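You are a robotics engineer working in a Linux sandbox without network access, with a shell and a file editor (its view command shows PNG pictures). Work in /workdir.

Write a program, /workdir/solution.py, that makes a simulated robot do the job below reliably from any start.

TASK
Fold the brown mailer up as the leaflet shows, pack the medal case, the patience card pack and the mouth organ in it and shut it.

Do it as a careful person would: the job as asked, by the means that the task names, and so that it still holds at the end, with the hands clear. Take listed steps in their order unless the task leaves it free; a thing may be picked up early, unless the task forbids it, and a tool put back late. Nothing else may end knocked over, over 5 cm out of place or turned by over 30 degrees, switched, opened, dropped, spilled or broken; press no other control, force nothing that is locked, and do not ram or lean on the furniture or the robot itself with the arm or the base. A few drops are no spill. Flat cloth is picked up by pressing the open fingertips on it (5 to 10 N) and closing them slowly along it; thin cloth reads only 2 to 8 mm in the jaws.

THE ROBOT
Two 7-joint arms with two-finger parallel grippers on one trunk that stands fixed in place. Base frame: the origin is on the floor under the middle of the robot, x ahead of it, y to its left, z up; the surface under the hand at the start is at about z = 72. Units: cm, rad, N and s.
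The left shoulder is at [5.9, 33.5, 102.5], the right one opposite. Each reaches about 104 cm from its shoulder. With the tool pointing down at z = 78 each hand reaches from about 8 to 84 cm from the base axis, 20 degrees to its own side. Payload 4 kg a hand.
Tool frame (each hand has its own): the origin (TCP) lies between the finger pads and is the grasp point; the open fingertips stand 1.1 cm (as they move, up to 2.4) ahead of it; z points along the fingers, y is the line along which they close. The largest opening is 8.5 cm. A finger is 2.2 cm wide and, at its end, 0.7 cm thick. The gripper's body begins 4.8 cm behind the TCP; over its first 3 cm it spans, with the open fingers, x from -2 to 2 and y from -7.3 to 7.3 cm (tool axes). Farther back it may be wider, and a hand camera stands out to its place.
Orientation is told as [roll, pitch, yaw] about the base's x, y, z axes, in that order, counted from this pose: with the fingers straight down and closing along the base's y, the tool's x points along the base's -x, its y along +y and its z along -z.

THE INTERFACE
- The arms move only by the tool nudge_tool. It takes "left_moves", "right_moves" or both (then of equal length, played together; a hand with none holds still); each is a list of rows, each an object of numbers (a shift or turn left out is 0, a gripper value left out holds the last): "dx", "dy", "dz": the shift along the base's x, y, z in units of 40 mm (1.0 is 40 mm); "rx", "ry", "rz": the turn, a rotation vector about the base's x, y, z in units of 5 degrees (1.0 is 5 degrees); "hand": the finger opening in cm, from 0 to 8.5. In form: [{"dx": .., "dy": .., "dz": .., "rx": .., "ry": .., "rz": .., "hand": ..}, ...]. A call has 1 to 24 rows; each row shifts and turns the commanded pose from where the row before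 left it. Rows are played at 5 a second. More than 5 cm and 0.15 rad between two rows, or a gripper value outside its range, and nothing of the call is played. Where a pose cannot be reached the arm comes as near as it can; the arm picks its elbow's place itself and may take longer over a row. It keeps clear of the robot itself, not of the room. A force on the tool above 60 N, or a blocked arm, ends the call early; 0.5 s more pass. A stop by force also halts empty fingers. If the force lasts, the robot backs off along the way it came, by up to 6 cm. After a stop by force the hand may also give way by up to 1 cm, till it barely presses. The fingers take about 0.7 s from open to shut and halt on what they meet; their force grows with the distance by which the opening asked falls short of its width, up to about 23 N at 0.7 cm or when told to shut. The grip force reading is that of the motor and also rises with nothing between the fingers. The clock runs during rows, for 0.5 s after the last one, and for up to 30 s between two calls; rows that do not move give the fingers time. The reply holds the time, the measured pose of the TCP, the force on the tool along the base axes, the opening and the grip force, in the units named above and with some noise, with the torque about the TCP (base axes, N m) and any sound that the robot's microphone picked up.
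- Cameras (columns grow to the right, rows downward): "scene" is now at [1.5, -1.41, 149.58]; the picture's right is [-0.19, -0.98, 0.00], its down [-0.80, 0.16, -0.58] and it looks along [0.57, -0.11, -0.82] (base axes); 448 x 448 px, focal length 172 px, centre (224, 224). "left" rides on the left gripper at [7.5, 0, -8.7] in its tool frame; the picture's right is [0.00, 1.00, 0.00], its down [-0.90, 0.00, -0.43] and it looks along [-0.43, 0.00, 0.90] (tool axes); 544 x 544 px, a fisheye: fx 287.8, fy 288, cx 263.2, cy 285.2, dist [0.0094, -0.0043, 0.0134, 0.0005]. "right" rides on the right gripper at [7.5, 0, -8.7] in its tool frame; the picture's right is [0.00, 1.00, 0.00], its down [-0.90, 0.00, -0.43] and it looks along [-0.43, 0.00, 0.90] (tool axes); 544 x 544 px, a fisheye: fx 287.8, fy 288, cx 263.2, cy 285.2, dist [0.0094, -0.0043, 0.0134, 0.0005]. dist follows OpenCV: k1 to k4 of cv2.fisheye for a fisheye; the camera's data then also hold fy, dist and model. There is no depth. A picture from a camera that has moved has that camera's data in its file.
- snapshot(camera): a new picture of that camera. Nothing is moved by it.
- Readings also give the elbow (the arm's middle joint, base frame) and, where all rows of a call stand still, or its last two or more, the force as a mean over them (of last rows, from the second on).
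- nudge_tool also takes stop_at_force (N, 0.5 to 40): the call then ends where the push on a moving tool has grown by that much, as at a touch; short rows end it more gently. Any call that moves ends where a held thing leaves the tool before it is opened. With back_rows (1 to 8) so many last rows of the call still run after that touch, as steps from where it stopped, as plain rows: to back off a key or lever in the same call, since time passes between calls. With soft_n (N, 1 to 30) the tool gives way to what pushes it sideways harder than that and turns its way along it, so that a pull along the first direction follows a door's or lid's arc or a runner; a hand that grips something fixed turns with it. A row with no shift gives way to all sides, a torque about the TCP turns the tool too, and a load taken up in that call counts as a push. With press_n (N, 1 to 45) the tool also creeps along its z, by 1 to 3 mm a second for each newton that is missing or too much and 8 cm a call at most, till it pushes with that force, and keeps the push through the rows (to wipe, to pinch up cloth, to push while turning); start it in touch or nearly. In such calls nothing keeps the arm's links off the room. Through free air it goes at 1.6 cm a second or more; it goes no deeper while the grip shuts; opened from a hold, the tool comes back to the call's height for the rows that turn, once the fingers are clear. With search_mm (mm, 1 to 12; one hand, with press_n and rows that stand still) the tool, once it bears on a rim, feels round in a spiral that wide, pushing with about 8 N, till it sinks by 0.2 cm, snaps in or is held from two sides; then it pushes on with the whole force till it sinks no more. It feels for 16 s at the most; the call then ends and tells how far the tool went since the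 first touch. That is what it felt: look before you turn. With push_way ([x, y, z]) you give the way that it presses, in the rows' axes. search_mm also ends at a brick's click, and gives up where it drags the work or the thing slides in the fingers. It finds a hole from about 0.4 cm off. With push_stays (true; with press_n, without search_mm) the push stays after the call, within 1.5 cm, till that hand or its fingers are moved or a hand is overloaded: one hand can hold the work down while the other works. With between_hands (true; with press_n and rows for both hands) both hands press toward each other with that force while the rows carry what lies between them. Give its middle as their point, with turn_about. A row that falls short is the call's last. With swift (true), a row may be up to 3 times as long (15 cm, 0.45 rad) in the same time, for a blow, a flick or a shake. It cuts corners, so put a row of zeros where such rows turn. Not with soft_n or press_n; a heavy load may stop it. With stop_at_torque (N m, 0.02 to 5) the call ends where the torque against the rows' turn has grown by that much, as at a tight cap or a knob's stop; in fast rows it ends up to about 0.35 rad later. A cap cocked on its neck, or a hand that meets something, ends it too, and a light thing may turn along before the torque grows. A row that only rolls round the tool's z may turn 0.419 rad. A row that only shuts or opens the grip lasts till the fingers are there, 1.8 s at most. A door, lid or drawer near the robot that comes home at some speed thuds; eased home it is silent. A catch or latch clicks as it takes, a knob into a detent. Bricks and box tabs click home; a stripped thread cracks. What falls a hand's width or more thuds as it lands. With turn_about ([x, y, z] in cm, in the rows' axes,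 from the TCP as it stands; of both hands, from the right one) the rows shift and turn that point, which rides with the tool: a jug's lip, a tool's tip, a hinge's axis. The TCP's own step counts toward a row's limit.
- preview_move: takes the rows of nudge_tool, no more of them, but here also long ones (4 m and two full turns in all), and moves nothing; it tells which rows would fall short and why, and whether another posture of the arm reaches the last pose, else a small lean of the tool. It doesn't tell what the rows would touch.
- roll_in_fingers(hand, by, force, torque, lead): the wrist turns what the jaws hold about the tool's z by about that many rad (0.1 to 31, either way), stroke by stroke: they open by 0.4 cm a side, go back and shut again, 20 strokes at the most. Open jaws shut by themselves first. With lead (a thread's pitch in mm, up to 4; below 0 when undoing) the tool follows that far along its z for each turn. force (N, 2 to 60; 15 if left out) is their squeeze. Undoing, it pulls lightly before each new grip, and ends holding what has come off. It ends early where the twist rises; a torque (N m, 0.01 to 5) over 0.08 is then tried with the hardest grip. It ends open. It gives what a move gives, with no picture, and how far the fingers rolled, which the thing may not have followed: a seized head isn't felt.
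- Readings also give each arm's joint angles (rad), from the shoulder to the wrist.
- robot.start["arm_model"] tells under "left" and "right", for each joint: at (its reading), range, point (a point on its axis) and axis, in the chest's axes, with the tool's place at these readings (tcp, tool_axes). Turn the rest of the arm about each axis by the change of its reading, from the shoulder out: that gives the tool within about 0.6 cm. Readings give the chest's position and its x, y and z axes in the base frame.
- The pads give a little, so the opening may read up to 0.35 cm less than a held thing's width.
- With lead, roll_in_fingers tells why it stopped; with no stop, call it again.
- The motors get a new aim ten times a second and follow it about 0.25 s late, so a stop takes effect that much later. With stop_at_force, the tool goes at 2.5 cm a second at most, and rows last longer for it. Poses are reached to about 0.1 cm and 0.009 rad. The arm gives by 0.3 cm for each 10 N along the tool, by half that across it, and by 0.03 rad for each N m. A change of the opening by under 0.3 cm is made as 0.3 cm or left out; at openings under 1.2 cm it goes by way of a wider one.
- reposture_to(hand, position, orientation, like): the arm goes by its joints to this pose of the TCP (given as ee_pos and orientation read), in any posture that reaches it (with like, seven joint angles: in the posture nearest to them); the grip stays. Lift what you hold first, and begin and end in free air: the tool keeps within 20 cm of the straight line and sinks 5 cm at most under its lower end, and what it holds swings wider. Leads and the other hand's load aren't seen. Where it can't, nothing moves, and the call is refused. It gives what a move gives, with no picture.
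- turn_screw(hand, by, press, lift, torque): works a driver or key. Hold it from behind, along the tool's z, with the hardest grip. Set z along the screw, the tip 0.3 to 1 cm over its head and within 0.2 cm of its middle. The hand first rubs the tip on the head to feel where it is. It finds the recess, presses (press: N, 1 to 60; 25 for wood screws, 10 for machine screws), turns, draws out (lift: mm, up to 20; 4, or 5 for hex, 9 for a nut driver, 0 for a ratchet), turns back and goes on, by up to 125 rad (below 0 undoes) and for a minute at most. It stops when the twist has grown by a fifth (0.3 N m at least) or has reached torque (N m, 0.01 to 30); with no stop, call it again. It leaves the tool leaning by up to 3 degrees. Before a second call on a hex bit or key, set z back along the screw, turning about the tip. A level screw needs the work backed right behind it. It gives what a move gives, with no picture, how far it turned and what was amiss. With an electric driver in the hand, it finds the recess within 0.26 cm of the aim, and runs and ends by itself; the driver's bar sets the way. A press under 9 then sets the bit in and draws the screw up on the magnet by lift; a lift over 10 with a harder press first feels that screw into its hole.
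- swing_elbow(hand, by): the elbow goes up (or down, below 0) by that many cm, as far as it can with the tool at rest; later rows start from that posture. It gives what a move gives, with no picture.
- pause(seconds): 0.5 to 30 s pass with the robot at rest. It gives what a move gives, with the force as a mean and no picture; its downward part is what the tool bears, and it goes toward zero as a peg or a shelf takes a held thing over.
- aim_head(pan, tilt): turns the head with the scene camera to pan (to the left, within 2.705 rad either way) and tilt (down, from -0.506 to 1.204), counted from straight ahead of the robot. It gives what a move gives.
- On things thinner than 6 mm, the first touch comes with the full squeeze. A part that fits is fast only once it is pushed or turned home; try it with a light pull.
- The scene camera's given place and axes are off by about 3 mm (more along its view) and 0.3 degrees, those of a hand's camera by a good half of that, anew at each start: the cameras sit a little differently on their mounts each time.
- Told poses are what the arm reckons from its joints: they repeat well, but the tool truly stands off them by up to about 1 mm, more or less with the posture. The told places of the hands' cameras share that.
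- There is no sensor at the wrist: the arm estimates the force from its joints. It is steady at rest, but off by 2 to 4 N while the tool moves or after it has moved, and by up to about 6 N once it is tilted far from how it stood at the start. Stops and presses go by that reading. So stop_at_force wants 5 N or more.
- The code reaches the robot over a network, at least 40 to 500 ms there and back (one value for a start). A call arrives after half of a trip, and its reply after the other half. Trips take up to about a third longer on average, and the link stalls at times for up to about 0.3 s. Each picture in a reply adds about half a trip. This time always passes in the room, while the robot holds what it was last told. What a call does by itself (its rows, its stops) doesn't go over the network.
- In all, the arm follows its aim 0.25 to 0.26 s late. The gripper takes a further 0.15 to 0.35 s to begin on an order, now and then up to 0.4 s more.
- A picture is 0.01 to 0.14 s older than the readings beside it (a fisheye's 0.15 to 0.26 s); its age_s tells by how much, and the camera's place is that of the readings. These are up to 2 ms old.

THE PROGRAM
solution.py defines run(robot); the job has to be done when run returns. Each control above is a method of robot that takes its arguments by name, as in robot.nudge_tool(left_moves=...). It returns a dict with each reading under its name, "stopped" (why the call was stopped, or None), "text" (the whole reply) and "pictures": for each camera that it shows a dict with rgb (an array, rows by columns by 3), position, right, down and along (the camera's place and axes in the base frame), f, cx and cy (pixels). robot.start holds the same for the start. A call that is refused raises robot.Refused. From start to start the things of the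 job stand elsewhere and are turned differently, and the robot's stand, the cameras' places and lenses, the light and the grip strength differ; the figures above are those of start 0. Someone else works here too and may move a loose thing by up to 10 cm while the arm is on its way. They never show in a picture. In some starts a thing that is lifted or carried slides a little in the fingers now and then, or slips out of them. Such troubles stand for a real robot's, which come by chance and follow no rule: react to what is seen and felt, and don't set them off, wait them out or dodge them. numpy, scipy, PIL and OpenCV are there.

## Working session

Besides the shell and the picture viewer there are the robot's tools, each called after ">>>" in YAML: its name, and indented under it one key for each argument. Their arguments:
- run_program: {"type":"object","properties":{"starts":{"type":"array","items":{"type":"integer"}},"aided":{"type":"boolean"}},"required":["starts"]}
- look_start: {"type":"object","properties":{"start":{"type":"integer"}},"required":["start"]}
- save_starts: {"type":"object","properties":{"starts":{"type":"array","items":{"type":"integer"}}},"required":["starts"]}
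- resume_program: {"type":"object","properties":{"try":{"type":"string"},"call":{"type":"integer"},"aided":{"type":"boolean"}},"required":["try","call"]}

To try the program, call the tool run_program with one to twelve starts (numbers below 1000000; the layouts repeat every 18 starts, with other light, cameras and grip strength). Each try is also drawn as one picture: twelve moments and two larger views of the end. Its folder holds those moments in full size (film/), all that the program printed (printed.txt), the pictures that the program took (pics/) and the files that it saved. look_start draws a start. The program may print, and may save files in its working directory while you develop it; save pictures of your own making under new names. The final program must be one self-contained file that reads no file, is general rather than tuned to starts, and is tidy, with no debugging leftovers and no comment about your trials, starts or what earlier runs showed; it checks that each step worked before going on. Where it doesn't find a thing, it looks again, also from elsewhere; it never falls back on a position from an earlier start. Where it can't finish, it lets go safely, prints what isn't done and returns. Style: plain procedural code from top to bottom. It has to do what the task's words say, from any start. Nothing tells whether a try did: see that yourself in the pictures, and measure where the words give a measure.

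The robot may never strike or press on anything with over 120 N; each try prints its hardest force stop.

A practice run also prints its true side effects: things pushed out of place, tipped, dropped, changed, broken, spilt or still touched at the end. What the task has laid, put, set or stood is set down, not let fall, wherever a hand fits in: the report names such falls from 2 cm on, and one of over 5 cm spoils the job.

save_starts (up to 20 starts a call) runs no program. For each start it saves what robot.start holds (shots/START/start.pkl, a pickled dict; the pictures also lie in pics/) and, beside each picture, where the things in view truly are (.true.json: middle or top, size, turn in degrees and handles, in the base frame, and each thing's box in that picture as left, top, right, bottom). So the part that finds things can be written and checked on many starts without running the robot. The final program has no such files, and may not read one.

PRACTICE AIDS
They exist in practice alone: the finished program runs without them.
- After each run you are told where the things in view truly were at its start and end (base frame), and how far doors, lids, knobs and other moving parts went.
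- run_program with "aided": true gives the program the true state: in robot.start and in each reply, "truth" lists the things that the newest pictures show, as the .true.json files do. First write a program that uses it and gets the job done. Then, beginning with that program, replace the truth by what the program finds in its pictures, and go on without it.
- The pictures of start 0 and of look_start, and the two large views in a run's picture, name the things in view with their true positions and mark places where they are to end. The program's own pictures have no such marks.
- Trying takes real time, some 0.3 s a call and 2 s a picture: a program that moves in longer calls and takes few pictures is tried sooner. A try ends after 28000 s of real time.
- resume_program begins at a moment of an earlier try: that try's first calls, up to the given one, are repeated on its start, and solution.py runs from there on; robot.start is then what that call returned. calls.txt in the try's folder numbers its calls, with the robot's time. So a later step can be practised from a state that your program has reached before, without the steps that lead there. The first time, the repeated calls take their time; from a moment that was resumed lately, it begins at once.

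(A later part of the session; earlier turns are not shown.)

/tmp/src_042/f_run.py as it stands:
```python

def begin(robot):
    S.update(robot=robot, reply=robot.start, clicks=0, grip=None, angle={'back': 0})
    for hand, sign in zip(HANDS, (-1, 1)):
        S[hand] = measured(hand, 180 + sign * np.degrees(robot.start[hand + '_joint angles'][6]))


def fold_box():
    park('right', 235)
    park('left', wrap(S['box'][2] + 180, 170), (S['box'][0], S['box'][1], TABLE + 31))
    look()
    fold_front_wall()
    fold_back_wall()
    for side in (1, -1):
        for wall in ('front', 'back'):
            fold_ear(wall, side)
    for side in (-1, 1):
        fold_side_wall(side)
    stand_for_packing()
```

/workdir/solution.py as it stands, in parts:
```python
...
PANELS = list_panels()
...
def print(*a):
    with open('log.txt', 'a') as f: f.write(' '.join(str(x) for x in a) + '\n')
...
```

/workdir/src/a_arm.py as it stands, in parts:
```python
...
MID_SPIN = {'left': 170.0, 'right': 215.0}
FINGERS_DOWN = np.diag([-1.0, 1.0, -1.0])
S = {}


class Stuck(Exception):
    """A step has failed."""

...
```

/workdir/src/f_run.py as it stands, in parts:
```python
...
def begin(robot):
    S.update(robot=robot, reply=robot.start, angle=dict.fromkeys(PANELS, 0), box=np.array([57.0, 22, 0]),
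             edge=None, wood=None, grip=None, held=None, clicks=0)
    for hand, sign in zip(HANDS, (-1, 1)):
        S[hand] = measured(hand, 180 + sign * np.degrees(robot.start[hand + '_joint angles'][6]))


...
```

```bash
cd /workdir; cat src/c_fold.py
```

```text
# ---------------------------------------------------------------- getting the flat blank to the table's edge

CENTROID, GYRATION = 6.1, 14.5
NOTCHES = ((6.55, 15.45, range(185, 266, 10)), (24.1, 9.3, range(195, 256, 10)), (-6.55, 15.45, range(285, 356, 10)))
SHOVES = np.array([(x, y * side, bearing * side)
                   for side in (1, -1) for x, y, bearings in NOTCHES for bearing in bearings])
RIGHT_CORNERS = ((-12.8, -14.8), (-5.3, -24.7), (5.3, -24.7), (21.4, -15), (31.2, -7))


def front_bearing(y, yaw):
    """The bearing, in the mailer's frame, from which the right hand can reach under the front wall."""
    return np.interp(y, [18, 32], [222, 238]) - yaw


def misfit(x, y, yaw):
    """Under 1 where the front wall sticks out over the edge and both hands can get at it."""
    excess = np.maximum(0, [(abs(y - 26) - 6) / 7, (yaw - 30) / 12, (front_bearing(y, yaw) - 222) / 8])
    return np.hypot((x - S['edge'] - 8.3) / 1.4, np.linalg.norm(excess, axis=0))


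def right_end(y, yaw):
    c, s = cs(yaw)
    return y + np.min([along * s + across * c for along, across in RIGHT_CORNERS], axis=0)


def shove_paths(x, y, yaw):
    """The x, y and yaw that the blank passes, cm by cm, when it is pushed steadily in each of the SHOVES."""
    x, y, yaw = np.array([x, y, yaw])[..., None, None]
    notch_x, notch_y, bearing = SHOVES.T[..., None]
    c, s = cs(bearing)
    yaws = yaw + np.degrees((notch_x - CENTROID) * s - notch_y * c) / GYRATION**2 * np.arange(19)
    steps = np.array(cs(yaws + bearing))
    dx, dy = steps.cumsum(-1) - (steps + steps[..., :1]) / 2 + CENTROID * np.subtract(cs(0 * yaws + yaw), cs(yaws))
    return np.array([x + dx, y + dy, yaws])


def plan_shove():
    """The notch and the path by which the blank gets to its place in one or two shoves, clear of the things on the right."""
    def trespass(x, y, yaw):
        over = np.maximum(0, [min(right_end(*S['box'][1:]), 8) - right_end(y, yaw), min(S['box'][0], S['edge'] + 5) - x])
        return 0.7 * np.maximum.accumulate(over.sum(0), axis=-1)

    first = shove_paths(*S['box'])
    second = shove_paths(*first)
    later = (misfit(*second) + trespass(*second)).min((2, 3)) + 0.5 + 0.05 * misfit(*first)
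    cost = np.minimum(misfit(*first), later) + trespass(*first) + 0.01 * abs(first[2] - S['box'][2])
    cost += 0.2 * (SHOVES[:, :1] < 0)
    best, length = np.unravel_index(cost[:, 1:].argmin(), cost[:, 1:].shape)
    return SHOVES[best] * (1, 1, 0), first[:, best, :length + 2].T


def shove():
    """Push the blank once with the shut left fingertips in a notch of its outline, the hand leaning over it."""
    notch, path = plan_shove()
    outward = np.sign(notch)
    camera = 40 * outward[0] * outward[1]

    def pin(box, out, z):
        return pose('left', notch + out * outward + z * Z, 35, camera + 180 * (notch[0] > 0), camera, way=-Z, box=box)

    move(left=[pin(path[0], 1.1, 8), pin(path[0], 1.1, 1.5)], left_gap=0)
    move(left=[pin(path[0], 1.1, -0.15)] + [pin(box, 0, -0.15) for box in path], step=1.2)
    S['box'] = path[-1]
    move(left=[pin(path[-1], 0.5, 0.5), pin(path[-1], 0.5, 4), pin(path[-1], 0.5, 24)])
    park('left', 180, world(32 * Z))
    survey()


def bring_to_edge():
    for _ in range(8):
        if misfit(*S['box']) < 1:
            return
        shove()
    raise Stuck("the blank could not be brought to the table's edge")


# ---------------------------------------------------------------- folding the box

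def pushing(hand, hinge, out, up, radius, angle, width=None, **style):
    """The shut fingertips against the underside of a panel that is folded by angle, radius from its hinge.
    Where the fingers would cut the panel's free edge, width from the hinge, they lie on that edge instead."""
    along, way = swing(out, up, angle)
    q = pose(hand, hinge + radius * along - 0.15 * way, way=way, **style)
    ahead = turned(Z, -S['box'][2]) @ axes(q)[:, 2]
    if width and ahead @ way < 0:
        q = pose(hand, hinge + width * along - 0.15 * way + (width - radius) * ahead, way=way, **style)
    return q


def fold_front_wall():
    if S['angle']['front wall'] > 75:
        return
    bring_to_edge()
    y, toward = np.clip(S['box'][2], -5, 5), front_bearing(*S['box'][1:])

    def at(angle):
        return pushing('right', np.array([-5.9, y, 0.15]), -X, Z, 5.8, angle, 7.3,
                       tilt=57, toward=toward, camera=toward - 180)

    hold = pose('left', [4.6, 0, -0.8], 12, 0, 0, 6, way=-Z)
    start = backed(at(-10), 4)
    move([shifted(hold, z=8), shifted(hold, z=2)], [shifted(start, z=9), start], 6, 0)
    move(left=[hold], step=0.7)
    move(right=[at(angle) for angle in [*range(-10, 131, 10), *range(132, 169, 3)]])
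    wait(4)
    move(right=[at(140), at(120), at(100), at(75), backed(at(75), 13)])
    move(left=[raised(hold, 12), raised(front_grip(270), 27)])
    check_crease('front wall', 90, 70)


def front_grip(camera, y=0, tilt=0, box=None):
    return pose('left', [-5.9, y, 4.3], tilt, camera, camera, box=box)


def pinch(hand, what):
    move_hand(hand, gap=0)
    require(0.15 < opening(hand) < 0.8, f'the {what} is not between the fingers')


def let_go(hand):
    S['grip'] = None
    move_hand(hand, gap=4)
    move_hand(hand, [backed(S[hand], 6.5)])


def take_front_wall(*grip):
    """Pinch the front wall with the left hand, which stands it upright and gives a handle on the mailer."""
    if S['grip'] == grip:
        return
    above = backed(front_grip(*grip), 6.5)
    if np.linalg.norm(S['left'][:2] - above[:2]) > 3:
        move(left=[raised(S['left'], 29), raised(above, 29)], left_gap=5.5)
        look()
    move(left=[backed(front_grip(*grip), 6.5), front_grip(*grip)], left_gap=5.5)
    pinch('left', 'front wall')
    S['grip'], S['angle']['front wall'] = grip, 90


def slide(grip, x, y, yaw):
    """Slide the mailer by its front wall to a place whose x counts from the table's edge. It turns the way that
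    the wrist allows, and makes wide turns farther left, clear of the things on the right."""
    take_front_wall(*grip)
    start, end = S['box'], np.array([S['edge'] + x, y, yaw])
    turn = front_grip(*grip, box=end)[5] - S['left'][5]
    end[2] = start[2] + turn
    stops = [start, end]
    if abs(turn) > 60:
        stops[1:1] = [np.array([S['edge'] + 17, 33, start[2] + share * turn]) for share in (0.18, 0.75)]
    way = [S['left']]
    for a, b in zip(stops, stops[1:]):
        for box in np.linspace(a, b, int(abs(b[2] - a[2]) / 20) + 2)[1:]:
            q = front_grip(*grip, box=box)
            way.append(np.r_[q[:5], wrap(q[5], way[-1][5])])
    move(left=way[1:], step=3)
    S['box'] = np.array([S['edge'] + x, y, yaw])
    require(opening('left') > 0.15, 'the front wall has slipped from the fingers')


def fold_back_wall():
    def at(angle):
        return pushing('left', np.array([5.9, 5.0, 0.15]), X, Z, 23.3, angle, 25.3, tilt=50, toward=0, camera=180)

    if S['angle']['back wall'] > 50:
        return
    slide((270,), 17.5, 27, 135)
    let_go('left')
    look()
    hold = pose('right', [-1, 16.4, -0.8], 48, 90, 270, 6, way=-Z)
    start = backed(at(-4), 4.5)
    move([shifted(start, z=12), start], [shifted(hold, z=11), shifted(hold, z=2)], 0, 6)
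    move(right=[hold], step=0.7)
    move(left=[at(angle) for angle in np.linspace(-4, 141, 21)])
    wait(4)
    move(left=[at(angle) for angle in np.linspace(131, 70, 7)] + [backed(at(70), 5)])
    move(right=[shifted(hold, z=7), backed(shifted(hold, z=7), 7)])
    move(left=[raised(S['left'], 29), raised(front_grip(90), 29)], left_gap=5.5)
    check_crease('back wall', 72, 50)


SIDE_PLACE = {1: (14, 28, 135), -1: (14.5, 28, 312)}


def fold_ear(wall, side):
    """Push an ear in. The back wall gives way meanwhile, so its ears are pushed low down, with the hand rolled
    so as to pass under the lid's wing."""
    ear = sided(wall + ' ear', side)
    if S['angle'][ear] > 75:
        return
    slide((90,), *((17.5, 27, 135) if side > 0 else SIDE_PLACE[side]))
    end = 1 if wall == 'back' else -1
    up, inward = swing(end * X, Z, S['angle'][wall + ' wall'])

    def at(angle):
        height, skew, roll = 3.3, 0, 0
        if end > 0:
            height = np.interp(angle, [-24, 15, 70, 120], [3.3, 1.8, 1.8, 3])
            skew, roll = side * np.interp(angle, [0, 90], [0, 13]), side * np.interp(angle, [-24, 20], [32, 48])
        return pushing('right', np.array([5.9 * end, 9.48 * side, 0.15]) + height * up, side * Y, inward, 3.9, angle, 5.3,
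                       tilt=55, toward=90 * side + skew, camera=180 + skew - roll)

    first = -24 if end > 0 else -42
    move(right=[backed(at(first), 5.5), at(first)], right_gap=0)
    move(right=[at(angle) for angle in np.linspace(first, 150, 13)[1:]])
    wait(4)
    move(right=[at(120), at(90), backed(at(80), 7)] + [backed(at(80), 16)] * (end > 0 and side > 0))
    check_crease(ear, 85, 62, 'back wall')


def take_flap():
    """Stand the back wall upright by holding the tuck flap with the left hand."""
    def at(angle, radius, tilt):
        return pose('left', np.array([5.9, 3, 0.15]) + radius * swing(X, Z, angle)[0], tilt, 90, 90)

    let_go('left')
    start = at(S['angle']['back wall'], 21.5, 0)
    move(left=[raised(S['left'], 29), shifted(start, z=5.5), start], left_gap=8.5)
    move(left=[at((S['angle']['back wall'] + 90) / 2, 22.3, 6), at(90, 22.3, 12)], left_gap=4)
    pinch('left', 'flap')
    S['grip'], S['angle']['back wall'] = 'flap', 89.5


def roll_side_wall(side):
    """Raise the outer wall and roll the inner one over the ears with one finger of the open right hand.
    A wall that is curled already is pushed upright with the other finger."""
    out, gap = side * Y, 6.0

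    def finger(tip, tilt, way):
        q = pose('right', tip, tilt, 90 * side, 180, gap)
        inner = swing(-out, Z, tilt)[0]
        return shifted(q, *(-inner * (gap / 2 + 0.35 + 0.35 * np.clip(12 * inner @ way, -1, 1))))

    def lifting(angle, tilt=55):
        along, way = swing(out, Z, angle)
        return finger(9.82 * out + 0.15 * Z + np.interp(angle, [0, 30], [13.8, 12.6]) * along - 0.15 * way, tilt, way)

    def rolling(angle):
        along, way = swing(Z, -out, angle)
        y, radius, tilt = (np.interp(angle, [0, 90, 160], values)
                           for values in ((9.8, 9.2, 9.2), (5.3, 4.8, 4.8), (55, 25, 0)))
        return finger(y * out + 7.45 * Z + radius * along - 0.15 * way, tilt, way)

    if S['angle'][sided('outer wall', side)] < 45:
        move(right=[shifted(lifting(-8, 42), 0, 2.5 * side, 9), shifted(lifting(-8, 52), y=2.5 * side), lifting(-8)],
             right_gap=gap)
        move(right=[lifting(angle) for angle in range(0, 91, 10)])
        first = [rolling(angle) for angle in range(15, 76, 15)]
    else:
        first = [finger(6.3 * out + 9.8 * Z, 55, -Z)]
        move(right=[shifted(first[0], 0, 8 * side, 8), shifted(first[0], y=8 * side)], right_gap=gap)
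    move(right=first + [rolling(angle) for angle in (90, 105, 120, 135, 150, 160)], step=1.5)
    move(right=[pose('right', 9.2 * out + 1.3 * Z, gap=2.0)], right_gap=5, step=1.5)


def lock_side_wall(side):
    """Squeeze the double wall together, stroke the inner wall down with one finger so that its tabs
    enter their slots, and press on its top so that they click home."""
    def at(z, y=9.45):
        return pose('right', [0, y * side, z], gap=1.0)

    move(right_gap=0)
    thickness = opening('right')
    move(right=[at(1.3, 10.3)], right_gap=1.5)
    move(right=[at(0.45, 10.3)], step=0.3)
    move(right=[at(0.45)], right_gap=3)
    move(right=[at(9.5)])
    move(right_gap=0)
    move(right=[at(z, 9.1) for z in (8.3, 7.8, 7.3, 6.8, 6.3, 6.3, 6.3, 10)])
    move(right=[pose('right', [-1, 11 * side, 19], 15, 90 * side)])
    require(thickness > 0.5, 'a side wall has not come up')
    for panel, angle in (('front ear', 90), ('back ear', 90), ('outer wall', 90), ('wall top', 81), ('inner wall', 99)):
        S['angle'][sided(panel, side)] = angle
    require(S['clicks'] > 0, 'a side wall has not clicked home')


def leave_mailer(hand, spin, height=20):
    """Take the hand from the mailer to its own side."""
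    aside = np.array([40, 48 if hand == 'left' else -18, TABLE + max(height, 26), 0, 0, S[hand][5]])
    move_hand(hand, [raised(S[hand], height)])
    with suppress(Stuck):
        move_hand(hand, [aside])
    park(hand, spin, (*aside[:2], TABLE + 26))


def fold_side_wall(side):
    slide((270, -3, 10) if side > 0 else (90,), *SIDE_PLACE[side])
    if side < 0:
        take_flap()
    look()
    if S['angle'][sided('outer wall', side)] < 45:
        S['clicks'] = 0
    roll_side_wall(side)
    lock_side_wall(side)
    look()
    leave_mailer('right', 135 if side < 0 else 180)
    if side < 0:
        let_go('left')


def stand_mailer(y=20):
    """Stand the mailer near the table's edge with its front to the robot, unless it stands so already."""
    if distance(S['box'], (S['edge'] + 9, y, 0)) > 2.5:
        slide((270, -3, 10), 9, y, 0)
        let_go('left')
        move(left=[raised(S['left'], 24)])
        look()
        leave_mailer('left', 180)
```

```bash
cd /workdir; cat src/e_shut.py src/f_run.py src/z_dev.py; for s in 26 32 33 34; do echo == $s; grep -B6 -A3 FAILED runs/064_start$s/log.txt | cut -c1-260; done
```

```text
# ---------------------------------------------------------------- shutting

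def on_lid(distance, y):
    """A point of the upright lid, at this distance from its hinge."""
    return np.array([5.9, y, 0.15]) + (7.3 + distance) * swing(X, Z, 89.5)[0]


def take_lid():
    def at(short):
        return backed(pose('left', on_lid(7.6, 7.4), 48, 90, 90), short)

    if S['grip'] != 'lid':
        stand_mailer()
        move(left=[at(12)], left_gap=5)
        look(weight=0.3)
        move(left=[at(12), at(0)])
        pinch('left', 'lid')
        S['grip'] = 'lid'


def fold_flap():
    def at(angle):
        tilt, toward, camera = (np.interp(angle, [0, 120], values) for values in ((35, 45), (235, 205), (10, 20)))
        return pushing('right', on_lid(11.45, -3), Z, -X, 4.8, angle, 6.55, tilt=tilt, toward=toward, camera=camera)

    if S['angle']['flap'] > 60:
        return
    take_lid()
    move(right=[raised(S['right'], 30), shifted(at(-15), z=3.5), at(-15)], right_gap=0)
    move(right=[at(angle) for angle in np.linspace(-15, 122, 13)[1:]])
    wait(3)
    move(right=[at(90), at(55), backed(at(55), 4)])
    check_crease('flap', 68, 45)


def fold_wing(hand, side, most):
    skew = 10 if side > 0 else -22

    def at(angle):
        return pushing(hand, on_lid(4.6, 8.7 * side), side * Y, -X, 4.9, angle, 6.3,
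                       tilt=68, toward=90 * side + skew, camera=skew)

    start = backed(at(-28), 6)
    move_hand(hand, [shifted(start, -10, 2 * side, 4), start, at(-28)], 0)
    move_hand(hand, [at(angle) for angle in np.linspace(-28, most, 15)[1:]])
    wait(4)
    move_hand(hand, [at(125), at(95), backed(at(80), 7)])
    check_crease(sided('wing', side), 96, 50)


def fold_right_wing():
    if S['angle']['right wing'] > 88:
        return
    take_lid()
    fold_wing('right', -1, 170)
    S['grip'] = None
    move(left_gap=5)
    move(left=[backed(S['left'], 12)])


def fold_left_wing():
    if S['angle']['left wing'] > 88:
        return
    stand_mailer()
    hold = pose('right', [-5.9, -3, 4.3], 15, 270, 270)
    move(right=[shifted(backed(hold, 9), -3, -4), backed(hold, 6), hold], right_gap=4)
    pinch('right', 'front wall')
    S['grip'] = 'front wall'
    fold_wing('left', 1, 168)
    S['grip'] = None
    move(right_gap=3)
    move(right=[backed(hold, 4.5), shifted(backed(hold, 4.5), -5, -5, 2)])
    leave_mailer('right', 90)


def tuck_lid():
    """With one fingertip on the lid and one on the flap, curl the flap in behind the front wall and press the lid down."""
    gap = 4.6
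    hinge = np.array([5.95, 0, 7.45])

    def astride(lid, corner):
        along, down = swing(X, Z, 180 - lid)
        inward = swing(X, Z, 360 - lid - corner)[1]
        ridge = hinge + 11.45 * along - 0.15 * (down + inward) / (1 + down @ inward)
        run_lid, run_flap = 1 / np.tan(np.radians([lid, lid + corner]))
        depth = gap / (run_lid - run_flap)
        return pose('left', ridge + [depth * run_lid - gap / 2, 0, -depth], camera=90, gap=gap)

    def on_top(lid, width):
        along, down = swing(X, Z, 180 - lid)
        return pose('left', hinge + 6.6 * along - 0.15 * down - width / 2 * X, camera=90, gap=width)

    look(weight=0.3)
    first = 90 - S['angle']['lid']
    if first > 30:
        start = shifted(astride(first, 75), 0.5)
        move(left=[raised(S['left'], 25), shifted(start, *6 * swing(X, Z, 180 - first)[0])], left_gap=gap)
        lids = np.linspace(first - 5, 26, 10)
        move(left=[start] + [astride(lid, np.interp(lid, [48, 85], [59, 74])) for lid in lids], step=1)
        move(left=[on_top(21, 5.0)], left_gap=5.0, step=0.7)
    else:
        move(left=[raised(S['left'], 25), shifted(on_top(21, 7), z=6)], left_gap=7)
    move(left=[on_top(21, 7)], left_gap=7, step=0.3)
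    pressed = move(left=[on_top(lid, 7) for lid in (16, 10, 5, 0, -3, -3)], step=0.7, stop_at_force=20)
    move(left=[shifted(S['left'], z=2), pose('left', [-3, 4, 20], 15, 90, 90, 7), pose('left', [-3, 16, 14], 35, 90, 90, 7)])
    require(pressed, 'the lid does not go down')
    wait(3)
    S['angle']['flap'] = 90
    check_crease('lid', 90, 84)


# ---------------------------------------------------------------- the job

def begin(robot):
    S.update(robot=robot, reply=robot.start, angle=dict.fromkeys(PANELS, 0), box=np.array([57.0, 22, 0]),
             edge=None, wood=None, grip=None, held=None, clicks=0)
    for hand, sign in zip(HANDS, (-1, 1)):
        S[hand] = measured(hand, 180 + sign * np.degrees(robot.start[hand + '_joint angles'][6]))


def find_blank():
    park('right', 235, (40, -18, TABLE + 26))
    park('left', 180, world(32 * Z))
    survey()
    survey()


def free_hands():
    """Set down what is held, let go of the mailer, and take both hands out of the way."""
    if S['held']:
        name, grasp = S['held']
        way = [raised(S['right'], 12), beside_mailer(name)] if S['right'][1] > beside_mailer(name)[1] + 1 else []
        if carry(way + [shifted(grasp, z=4)]) and carry([shifted(grasp, z=-0.2)], step=1.2, stop_at_force=10):
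            release()
    S['grip'] = None
    for hand in HANDS[::-1]:
        if 0.15 < opening(hand) < 1.5:
            move_hand(hand, gap=3)
        if S[hand][2] < TABLE + 25:
            with suppress(Stuck):
                move_hand(hand, [backed(S[hand], 7)], stop_at_force=25)
    with suppress(Stuck, S['robot'].Refused):
        leave_mailer('right', 180, 29)
    for hand in HANDS:
        leave_mailer(hand, 180, 29)


def attempt(step, arguments, creases):
    """Do a step. Where it fails, free the hands, look at the mailer and these creases afresh, and try again."""
    for tried in range(4):
        try:
            if tried:
                free_hands()
                survey(creases)
                leave_mailer('left', 180, 29)
            return step(*arguments)
        except (Stuck, S['robot'].Refused) as trouble:
            print(f'Try {tried + 1} failed: {trouble}.')
    raise Stuck('four tries have failed')


def list_steps():
    """What is to be done, by which function with which arguments, and the creases that may move in it."""
    steps = [('finding the blank', find_blank, (), ()),
             ('the front wall', fold_front_wall, (), ('front wall',)),
             ('the back wall', fold_back_wall, (), ('back wall', 'front wall'))]
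    for side in (1, -1):
        for wall in ('front', 'back'):
            ear = sided(wall + ' ear', side)
            steps.append((f'the {ear}', fold_ear, (wall, side), ('back wall', ear)))
    for side in (-1, 1):
        steps.append((f"the {sided('side wall', side)}", fold_side_wall, (side,), ('back wall',)))
    steps += [(f'packing the {name}', pack, (name,), ()) for name in THINGS]
    return steps + [('the flap', fold_flap, (), ('flap',)),
                    ('the right wing', fold_right_wing, (), ('right wing',)),
                    ('the left wing', fold_left_wing, (), ('left wing',)),
                    ('shutting the lid', tuck_lid, (), ('lid',))]


def run(robot):
    begin(robot)
    steps = list_steps()
    try:
        while steps:
            attempt(*steps[0][1:])
            del steps[0]
        print('The mailer is folded, packed and shut.')
    except Stuck as trouble:
        print(f"Stopped: {trouble}. Not done: {', '.join(step[0] for step in steps)}.")
        with suppress(Stuck, robot.Refused):
            free_hands()


# ---- dev
import json, sys, traceback, time
def print(*a):
    with open('log.txt', 'a') as f: f.write(' '.join(str(x) for x in a) + '\n')
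def status(tag=''):
    r = S['reply']; s = f"{tag:10s} t={r['time']:.0f}"
    for h in HANDS:
        e = measured(h, S[h][5]) - S[h]
        s += f" |{h[0]} e{np.round(e[:3], 1).tolist()} F{np.round(r[h + '_force']).astype(int).tolist()} g{r[h + '_finger_gap']:.1f}"
    print(s.replace(', ', ',').replace('-0.0', '0').replace('0.0', '0'))
TR = {}; TA = {}; PICS = []
def absorb(r):
    for t in r.get('truth', []):
        TR[t['name']] = t
        if 'now' in t: TA[t['name'].replace('brown mailer ', '').replace('tuck ', '').replace('lid wing', 'wing')] = t['now']
def true_box():
    m = TR['brown mailer']; return np.array([*m['centre'][:2], wrap(m['yaw'] + 90, S['box'][2])])
def short(n): return ''.join(w[0] for w in n.split()).upper()
class Spy:
    def __init__(s, r): s.r = r
    def __getattr__(s, k): return getattr(s.r, k)
    def snapshot(s, camera):
        r = s.r.snapshot(camera=camera); absorb(r); PICS.append(camera); return r
def caller(depth=2):
    f = sys._getframe(depth)
    while f.f_code.co_name in ('look', 'check_crease', 'survey', 'move_hand', 'move', 'carry', 'wait', 'take_pictures', '<lambda>'): f = f.f_back
    return f.f_code.co_name
def record(tag, guess):
    with open('looks.jsonl', 'a') as f: f.write(json.dumps(dict(tag=tag, cams=PICS[:], time=S['reply']['time'], guess=list(guess), box=list(true_box()), angle=TA, belief=S['angle'], things={n: TR.get(n) for n in THINGS}, gaps=[opening(h) for h in HANDS]), default=float) + '\n')
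    PICS.clear()
def off(b):
    t = true_box(); e = turned(Z, -t[2]) @ np.r_[(b - t)[:2], 0]; return f'{e[0]:.1f},{e[1]:.1f},{wrap(b[2] - t[2]):.0f}'.replace('-0.0', '0').replace('0.0', '0')
_fit_mailer = fit_mailer; MATCH = []
def fit_mailer(*a, **k):
    r = _fit_mailer(*a, **k); MATCH.append(r[0]); return r
_find_mailer = find_mailer
def find_mailer(pictures, creases, *a):
    g = S['box']; MATCH.clear(); ok = _find_mailer(pictures, creases, *a); tag = caller(); record(tag, g)
    print(f"  [{tag}] {S['reply']['time']:.0f}s {np.round(true_box(), 1).tolist()} was {off(g)} saw {off(S['box'])} m", *[f'{m:.2f}'[1:] for m in MATCH], *[f"{short(n)}={TA.get(n, 0):.0f}>{S['angle'][n]}" for n in creases], '' if ok else 'UNSEEN')
    return ok
_fit_thing = fit_thing
def fit_thing(picture, name, *a, **k):
    m, p, z = _fit_thing(picture, name, *a, **k); t = TR.get(name); tag = sys._getframe(1).f_code.co_name
    if PICS: record(name, S['box'])
    if t and m > (0.32 if tag == '<genexpr>' else 0.2) or tag == 'check_inside':
        line = f"   {tag[:5]} {name[:5]} {t['centre']} {t['yaw']} tilt {t['tilt']} m{m:.2f} off {p[0] - t['centre'][0]:.1f},{p[1] - t['centre'][1]:.1f},{wrap(2 * (p[2] - t['yaw'])) / 2:.0f} z{z:.1f}"
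        if S.get('line', '')[:45] != line[:45]: print(line)
        S['line'] = line
    return m, p, z
_take_in = take_in
def take_in(r):
    _take_in(r)
    notes = [l[:130] for l in r['text'].split('\n') if not l.startswith(('time:', 'left_', 'right_', 'chest', 'head pan', 'left joints allow', 'right joints allow', 'stops so far'))]
    if notes and ('left the tool' not in notes[0] or S['held']): print('NOTE', caller(), notes)
    if max(np.linalg.norm(r[h + '_force']) for h in HANDS) > 33: status(f'BIG {caller()}')
_require = require
def require(ok, trouble):
    if not ok: status('FAILED ' + trouble)
    _require(ok, trouble)
_run = run
def run(robot):
    absorb(robot.start)
    try: main(Spy(robot))
    except Exception: print(traceback.format_exc()[-900:])
    print('edge', S['edge'], 'cpu', round(time.process_time()))
def peek(tag, *names, cams=('left', 'right')):
    for c in cams: S['robot'].snapshot(camera=c)
    PICS.clear(); status(tag + ' ' + ' '.join(f'{short(n)}={TA.get(n, -99):.0f}' for n in names) + ' ' + off(S['box']) + f" z{TR['brown mailer']['centre'][2]} tilt{TR['brown mailer']['tilt']}"  + str(np.round(S['reply']['right_joint angles'], 1).tolist()))
== 26
  [put_in] 408s [49.0, 20.0, 0.0] was -0.1,0.3,-0 saw -0.1,0.4,-0 m .21 
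  [put_in] 412s [49.0, 20.0, -0.0] was -0.1,0.3,-0 saw -0.2,0.3,-1 m .16 .16 
   <gene patie [49.2, 19.3, 82.7] 0.0 tilt 18 m0.41 off -0.2,-0.5,-0 z9.6
  [check_inside] 426s [49.0, 20.0, -0.0] was -0.1,0.3,-0 saw -0.1,0.3,-0 m .18 .18 
   check patie [49.1, 16.0, 73.1] 0.0 tilt 0 m0.46 off -0.1,-0.1,-0 z0.3
   see_t mouth [74.3, -20.6, 74.1] 108.0 tilt 0 m0.42 off -0.4,-0.1,-1 z1.2
FAILED the mouth organ is not between the fingers t=444 |l e[0,0,0] F[-1,0,0] g4.0 |r e[0,0,0.1] F[1,-1,2] g0
Try 1 failed: the mouth organ is not between the fingers.
NOTE leave_mailer ['right hand out of reach, approached as far as the arm can: row 5 (row 5: joint 4 at its end (1 is at the shoulder); short by 1.3 c']
  [attempt] 469s [49.0, 20.0, -0.0] was -0.1,0.3,-0 saw -0.1,0.2,-0 m .24 
== 32
  [take_front_wall] 372s [54.7, 28.5, 312.0] was 0.1,-0.1,-1 saw 0.1,0.1,-0 m .33 
  [fold_side_wall] 387s [54.2, 28.0, 135.0] was 0,0,0 saw 0,-0.1,1 m .25 
NOTE lock_side_wall ['heard: click, click']
  [fold_side_wall] 417s [54.2, 28.0, 135.0] was 0,0,0 saw -0.1,-0.1,-0 m .21 
  [stand_mailer] 438s [49.1, 20.1, 0.0] was 0.1,-0.1,0 saw 0,0,1 m .29 
   see_t medal [73.8, -26.5, 74.0] -91.0 tilt 0 m0.47 off 0.0,0.1,-0 z1.2
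FAILED the medal case is not between the fingers t=465 |l e[0,0,0] F[0,1,2] g4.0 |r e[0.5,-0.1,1.7] F[-3,-1,24] g0
Try 1 failed: the medal case is not between the fingers.
  [attempt] 491s [49.1, 20.1, 0.0] was 0,-0.1,0 saw 0.1,-0.1,0 m .26 
   see_t medal [75.7, -24.5, 74.0] -85.0 tilt 0 m0.43 off 0.2,0.1,-0 z0.0
== 33
  [put_in] 431s [48.7, 20.2, -0.0] was 0,0,0 saw 0,-0.2,1 m .24 
  [put_in] 435s [48.7, 20.2, 0.0] was 0,0,0 saw 0.1,-0.4,1 m .17 .17 
   <gene medal [48.8, 21.1, 82.9] -180.0 tilt 19 m0.42 off 0.0,0.2,-0 z9.6
  [check_inside] 449s [48.7, 20.2, -0.0] was 0.1,-0.3,1 saw 0.1,-0.4,1 m .17 .17 
   check medal [48.8, 24.4, 73.1] 180.0 tilt 0 m0.41 off 0.2,-0.2,-0 z0.3
   see_t patie [63.3, -15.9, 74.0] 111.0 tilt 0 m0.51 off 0.2,0.0,0 z1.2
FAILED the patience card pack is not between the fingers t=467 |l e[0,0,0] F[0,1,0] g4.0 |r e[0.5,0.3,1.5] F[1,1,23] g0
Try 1 failed: the patience card pack is not between the fingers.
  [attempt] 487s [48.7, 20.2, 0.0] was 0.1,-0.3,1 saw -0.1,0.1,0 m .21 
   see_t patie [62.9, -19.3, 74.0] 120.0 tilt 0 m0.50 off 0.2,0.0,0 z1.2
== 34
  [put_in] 401s [49.1, 20.1, -0.0] was -0.1,-0.1,0 saw 0.1,0.1,1 m .29 
  [put_in] 405s [49.1, 20.1, -0.0] was -0.1,-0.1,0 saw 0,0.3,0 m .16 .16 
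   <gene medal [49.2, 21.1, 83.0] -179.0 tilt 18 m0.43 off 0.1,0.4,-0 z10.0
  [check_inside] 419s [49.1, 20.1, 0.0] was 0,0.2,0 saw 0.1,-0.1,1 m .17 .17 
   check medal [49.1, 24.7, 73.1] -180.0 tilt 0 m0.31 off 0.1,0.0,-1 z0.3
   see_t patie [64.9, -6.8, 74.0] -118.0 tilt 0 m0.48 off 0.3,0.1,-2 z1.2
FAILED the patience card pack is not between the fingers t=436 |l e[0,0,0] F[0,1,1] g4.0 |r e[0,0,0] F[1,1,2] g0
Try 1 failed: the patience card pack is not between the fingers.
  [attempt] 456s [49.1, 20.1, 0.0] was 0.1,0,0 saw -0.1,0.1,1 m .24 
   see_t patie [71.8, -10.8, 74.0] -119.0 tilt 0 m0.49 off 0.3,0.1,-2 z1.2
```

```bash
cd /workdir; python3 - <<'E'
import sys; sys.path.insert(0,'/tmp')
import re
def rep(f,a,b):
    s=open('src/'+f).read(); assert s.count(a)==1,(f,a,s.count(a)); open('src/'+f,'w').write(s.replace(a,b))
rep('a_arm.py',"FINGERS_DOWN = np.diag([-1.0, 1.0, -1.0])\nS = {}\n",
"FINGERS_DOWN = np.diag([-1.0, 1.0, -1.0])\n\n# What is known as the job goes on: the last reply, each hand's pose, the mailer's place and the angles of its\n# creases, the x of the table's edge, the colours of wood and card, and what the hands have hold of.\nS = {}\n")
rep('f_run.py',"def begin(robot):\n    S.update(robot=robot, reply=robot.start, angle=dict.fromkeys(PANELS, 0), box=np.array([57.0, 22, 0]),",
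"SEARCH_MIDDLE = (57.0, 22.0, 0.0)\n\n\ndef begin(robot):\n    S.update(robot=robot, reply=robot.start, angle=dict.fromkeys(PANELS, 0), box=np.array(SEARCH_MIDDLE),")
E
cat src/[a-f]_*.py > solution.py; python3 -m py_compile solution.py; python3 - <<'E'
import ast,collections
src=open('/workdir/solution.py').read(); t=ast.parse(src)
loads=collections.Counter(n.id for n in ast.walk(t) if isinstance(n,ast.Name) and isinstance(n.ctx,ast.Load))
for n in t.body:
    if isinstance(n,(ast.FunctionDef,ast.ClassDef)) and not loads[n.name]: print('unused',n.name)
    if isinstance(n,ast.Assign):
        for x in ast.walk(n):
            if isinstance(x,ast.Name) and isinstance(x.ctx,ast.Store) and not loads[x.id]: print('unused',x.id)
    if isinstance(n,(ast.Import,ast.ImportFrom)):
        for a in n.names:
            if not loads[a.asname or a.name]: print('unused import',a.name)
for f in ast.walk(t):
    if isinstance(f,ast.FunctionDef):
        l={n.id for n in ast.walk(f) if isinstance(n,ast.Name) and isinstance(n.ctx,ast.Load)}
        s={n.id for n in ast.walk(f) if isinstance(n,ast.Name) and isinstance(n.ctx,ast.Store)}|{a.arg for a in f.args.args}
        if s-l-{'_'}: print(f.name,s-l-{'_'})
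print(max(map(len,src.split('\n'))), len(src.split('\n')), len(src))
E
grep -n "open(\|truth\|imwrite\|save" solution.py; ls runs | tail -3; ls runs/064_start39
```

```text
unused run
125 1182 50955
064_start37
064_start38
064_start39
calls.txt
film
film.png
log.txt
looks.jsonl
pics
printed.txt
solution.py
```

>>> run_program:
  starts: [40,41,42,43,44,45,46,47,48,49,50,51]
  aided: false

```text
start 40: the program ran to its end; ended at 698 s after 286 calls; force stops 0; side effects: none; picture: runs/065_start40/film.png
truly, at the start (base frame, cm): brown mailer middle [59.3, 19.5, 72.1], turned -110.0 degrees; medal case middle [62.9, -16.1, 74.0], turned 38.0 degrees; brown mailer inside top [59.6, 19.4, 72.3], turned -110.0 degrees; patience card pack middle [69.1, -23.8, 74.0], turned 24.0 degrees; mouth organ middle [74.0, -31.9, 74.1], turned 40.0 degrees; yellow job board middle [68.7, -24.0, 72.6], turned 34.0 degrees; brown mailer front wall middle [50.3, 22.7, 72.1], turned to 0.0 degrees (shut 90.0, open 0.0); brown mailer right front ear middle [46.3, 11.3, 72.1], turned to -0.0 degrees (shut 90.0, open 0.0); brown mailer left front ear middle [54.5, 34.1, 72.1], turned to -0.0 degrees (shut 90.0, open 0.0); brown mailer right outer wall middle [54.7, 6.8, 72.1], turned to -0.0 degrees (shut 90.0, open 0.0); brown mailer left outer wall middle [63.8, 32.2, 72.1], turned to -0.0 degrees (shut 90.0, open 0.0); brown mailer right wall top middle [53.4, 3.0, 72.1], turned to 0.0 degrees (shut 90.0, open 0.0); brown mailer back wall middle [68.3, 16.3, 72.1], turned to -0.0 degrees (shut 90.0, open 0.0); brown mailer left wall top middle [65.2, 36.0, 72.1], turned to 0.0 degrees (shut 90.0, open 0.0); brown mailer right back ear middle [64.0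, 4.9, 72.1], turned to 0.0 degrees (shut 90.0, open 0.0); brown mailer right inner wall middle [52.0, -0.7, 72.1], turned to 0.0 degrees (shut 90.0, open 0.0)
truly, at the end (base frame, cm): brown mailer left wall top middle [48.1, 29.6, 79.5], turned to 87.7 degrees (shut 90.0, open 0.0); brown mailer left outer wall middle [48.1, 29.9, 75.8], turned to 89.6 degrees (shut 90.0, open 0.0); brown mailer left lid wing middle [48.3, 28.5, 76.5], turned to 96.1 degrees (shut 90.0, open 0.0); brown mailer lid middle [48.2, 20.1, 79.2], turned to 91.3 degrees (shut 90.0, open 0.0); brown mailer front wall middle [42.3, 20.0, 75.8], turned to 89.3 degrees (shut 90.0, open 0.0); brown mailer back wall middle [54.0, 20.1, 75.8], turned to 91.0 degrees (shut 90.0, open 0.0); brown mailer right wall top middle [48.3, 10.5, 79.5], turned to 85.7 degrees (shut 90.0, open 0.0); brown mailer right inner wall middle [48.3, 10.9, 75.9], turned to 93.7 degrees (shut 90.0, open 0.0); brown mailer right outer wall middle [48.3, 10.2, 75.8], turned to 89.6 degrees (shut 90.0, open 0.0); yellow job board middle [68.7, -24.0, 72.6], turned 34.0 degrees
truly, parts that move: brown mailer front wall turns from 90 (shut) to 0 (open) degrees: 0 at the start, 0 to 153.6 on the way, 89.3 at the end; brown mailer right front ear turns from 90 (shut) to 0 (open) degrees: -0 at the start, -52.6 to 149.9 on the way, 89.5 at the end; brown mailer left front ear turns from 90 (shut) to 0 (open) degrees: -0 at the start, -52.6 to 145.7 on the way, 89.5 at the end; brown mailer right outer wall turns from 90 (shut) to 0 (open) degrees: -0 at the start, -0 to 90 on the way, 89.6 at the end; brown mailer left outer wall turns from 90 (shut) to 0 (open) degrees: -0 at the start, -0.1 to 90 on the way, 89.6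 at the end; brown mailer right wall top turns from 90 (shut) to 0 (open) degrees: 0 at the start, 0 to 98.7 on the way, 85.7 at the end; brown mailer back wall turns from 90 (shut) to 0 (open) degrees: -0 at the start, -0 to 134.3 on the way, 91 at the end; brown mailer left wall top turns from 90 (shut) to 0 (open) degrees: 0 at the start, 0 to 98.2 on the way, 87.7 at the end
The mailer is folded, packed and shut.

start 41: the program ran to its end; ended at 655 s after 278 calls; force stops 0; side effects: none; picture: runs/065_start41/film.png
truly, at the start (base frame, cm): brown mailer middle [54.1, 14.7, 72.1], turned -62.0 degrees; medal case middle [66.9, -33.2, 74.0], turned 130.0 degrees; brown mailer inside top [54.4, 14.9, 72.3], turned -62.0 degrees; patience card pack middle [74.3, -26.7, 74.0], turned 116.0 degrees; mouth organ middle [82.2, -21.4, 74.1], turned 132.0 degrees; brown mailer front wall middle [45.7, 10.1, 72.1], turned to 0.0 degrees (shut 90.0, open 0.0); brown mailer left outer wall middle [47.6, 26.5, 72.1], turned to -0.0 degrees (shut 90.0, open 0.0); brown mailer back wall middle [62.5, 19.2, 72.1], turned to -0.0 degrees (shut 90.0, open 0.0); brown mailer left front ear middle [40.0, 20.9, 72.1], turned to -0.0 degrees (shut 90.0, open 0.0); brown mailer left back ear middle [56.6, 29.8, 72.1], turned to 0.0 degrees (shut 90.0, open 0.0); brown mailer left wall top middle [45.7, 30.1, 72.1], turned to 0.0 degrees (shut 90.0, open 0.0); brown mailer right outer wall middle [60.5, 2.8, 72.1], turned to -0.0 degrees (shut 90.0, open 0.0); brown mailer right front ear middle [51.6, -0.5, 72.1], turned to -0.0 degrees (shut 90.0, open 0.0); brown mailer left inner wall middle [43.9, 33.5, 72.1], turned to 0.0 degrees (shut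 90.0, open 0.0); brown mailer right back ear middle [68.1, 8.5, 72.1], turned to 0.0 degrees (shut 90.0, open 0.0); brown mailer lid middle [70.7, 23.7, 72.1], turned to -0.0 degrees (shut 90.0, open 0.0)
truly, at the end (base frame, cm): brown mailer left wall top middle [49.3, 29.6, 79.5], turned to 87.9 degrees (shut 90.0, open 0.0); brown mailer left outer wall middle [49.3, 29.9, 75.8], turned to 89.6 degrees (shut 90.0, open 0.0); brown mailer lid middle [49.4, 20.0, 79.2], turned to 91.2 degrees (shut 90.0, open 0.0); brown mailer front wall middle [43.4, 20.0, 75.8], turned to 89.3 degrees (shut 90.0, open 0.0); brown mailer back wall middle [55.2, 20.1, 75.8], turned to 90.9 degrees (shut 90.0, open 0.0); brown mailer right wall top middle [49.4, 10.5, 79.5], turned to 84.5 degrees (shut 90.0, open 0.0); brown mailer right inner wall middle [49.4, 10.9, 75.9], turned to 95.0 degrees (shut 90.0, open 0.0); brown mailer right outer wall middle [49.4, 10.2, 75.8], turned to 89.7 degrees (shut 90.0, open 0.0); yellow job board middle [74.6, -27.1, 72.6], turned 126.0 degrees
truly, parts that move: brown mailer front wall turns from 90 (shut) to 0 (open) degrees: 0 at the start, 0 to 158.9 on the way, 89.3 at the end; brown mailer left outer wall turns from 90 (shut) to 0 (open) degrees: -0 at the start, -0.1 to 89.9 on the way, 89.6 at the end; brown mailer back wall turns from 90 (shut) to 0 (open) degrees: -0 at the start, -0 to 134.5 on the way, 90.9 at the end; brown mailer left front ear turns from 90 (shut) to 0 (open) degrees: -0 at the start, -70.4 to 145.4 on the way, 89.5 at the end; brown mailer left back ear turns from 90 (shut) to 0 (open) degrees: 0 at the start, -0.5 to 141.8 on the way, 89.5 at the end; brown mailer left wall top turns from 90 (shut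) to 0 (open) degrees: 0 at the start, 0 to 98.6 on the way, 87.9 at the end; brown mailer right outer wall turns from 90 (shut) to 0 (open) degrees: -0 at the start, -0 to 90 on the way, 89.7 at the end; brown mailer right front ear turns from 90 (shut) to 0 (open) degrees: -0 at the start, -70.4 to 146 on the way, 89.5 at the end
The mailer is folded, packed and shut.

start 42: the program ran to its end; ended at 574 s after 279 calls; force stops 0; side effects: none; picture: runs/065_start42/film.png
truly, at the start (base frame, cm): brown mailer middle [56.1, 18.3, 72.1], turned -53.0 degrees; medal case middle [59.3, -23.3, 74.0], turned 93.0 degrees; brown mailer inside top [56.4, 18.6, 72.3], turned -53.0 degrees; patience card pack middle [69.2, -22.6, 74.0], turned 79.0 degrees; mouth organ middle [78.6, -23.4, 74.1], turned 95.0 degrees; brown mailer front wall middle [48.5, 12.6, 72.1], turned to 0.0 degrees (shut 90.0, open 0.0); brown mailer left front ear middle [41.3, 22.4, 72.1], turned to -0.0 degrees (shut 90.0, open 0.0); brown mailer left outer wall middle [48.0, 29.1, 72.1], turned to -0.0 degrees (shut 90.0, open 0.0); brown mailer back wall middle [63.8, 24.1, 72.1], turned to -0.0 degrees (shut 90.0, open 0.0); brown mailer left wall top middle [45.6, 32.3, 72.1], turned to 0.0 degrees (shut 90.0, open 0.0); brown mailer left back ear middle [56.4, 33.7, 72.1], turned to 0.0 degrees (shut 90.0, open 0.0); brown mailer right front ear middle [55.8, 3.0, 72.1], turned to -0.0 degrees (shut 90.0, open 0.0); brown mailer right outer wall middle [64.2, 7.5, 72.1], turned to -0.0 degrees (shut 90.0, open 0.0); brown mailer left inner wall middle [43.3, 35.5, 72.1], turned to 0.0 degrees (shut 90.0, open 0.0); brown mailer right back ear middle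 [70.9, 14.3, 72.1], turned to 0.0 degrees (shut 90.0, open 0.0); brown mailer right wall top middle [66.6, 4.3, 72.1], turned to 0.0 degrees (shut 90.0, open 0.0)
truly, at the end (base frame, cm): brown mailer middle [49.2, 20.1, 72.1], turned -91.0 degrees; brown mailer left wall top middle [49.3, 29.7, 79.5], turned to 88.0 degrees (shut 90.0, open 0.0); brown mailer left outer wall middle [49.3, 30.0, 75.8], turned to 89.6 degrees (shut 90.0, open 0.0); brown mailer lid middle [49.2, 20.1, 79.2], turned to 91.1 degrees (shut 90.0, open 0.0); brown mailer front wall middle [43.2, 20.3, 75.8], turned to 89.3 degrees (shut 90.0, open 0.0); brown mailer back wall middle [55.0, 20.0, 75.8], turned to 91.0 degrees (shut 90.0, open 0.0); brown mailer right wall top middle [49.0, 10.6, 79.5], turned to 88.7 degrees (shut 90.0, open 0.0); brown mailer right inner wall middle [49.0, 11.0, 75.9], turned to 90.8 degrees (shut 90.0, open 0.0); brown mailer right outer wall middle [49.0, 10.3, 75.8], turned to 89.6 degrees (shut 90.0, open 0.0); yellow job board middle [69.1, -23.1, 72.6], turned 89.0 degrees
truly, parts that move: brown mailer front wall turns from 90 (shut) to 0 (open) degrees: 0 at the start, 0 to 158.4 on the way, 89.3 at the end; brown mailer left front ear turns from 90 (shut) to 0 (open) degrees: -0 at the start, -68.7 to 148.3 on the way, 89.5 at the end; brown mailer left outer wall turns from 90 (shut) to 0 (open) degrees: -0 at the start, -0.1 to 90.2 on the way, 89.6 at the end; brown mailer back wall turns from 90 (shut) to 0 (open) degrees: -0 at the start, -0 to 134.5 on the way, 91 at the end; brown mailer left wall top turns from 90 (shut) to 0 (open) degrees: 0 at the start, 0 to 99 on the way, 88 at the end; brown mailer left back ear turns from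 90 (shut) to 0 (open) degrees: 0 at the start, -0.6 to 144.6 on the way, 89.5 at the end; brown mailer right front ear turns from 90 (shut) to 0 (open) degrees: -0 at the start, -68.7 to 145.1 on the way, 89.5 at the end; brown mailer right outer wall turns from 90 (shut) to 0 (open) degrees: -0 at the start, -0 to 90 on the way, 89.6 at the end
The mailer is folded, packed and shut.

start 43: the program ran to its end; ended at 647 s after 319 calls; force stops 0; side effects: none; picture: runs/065_start43/film.png
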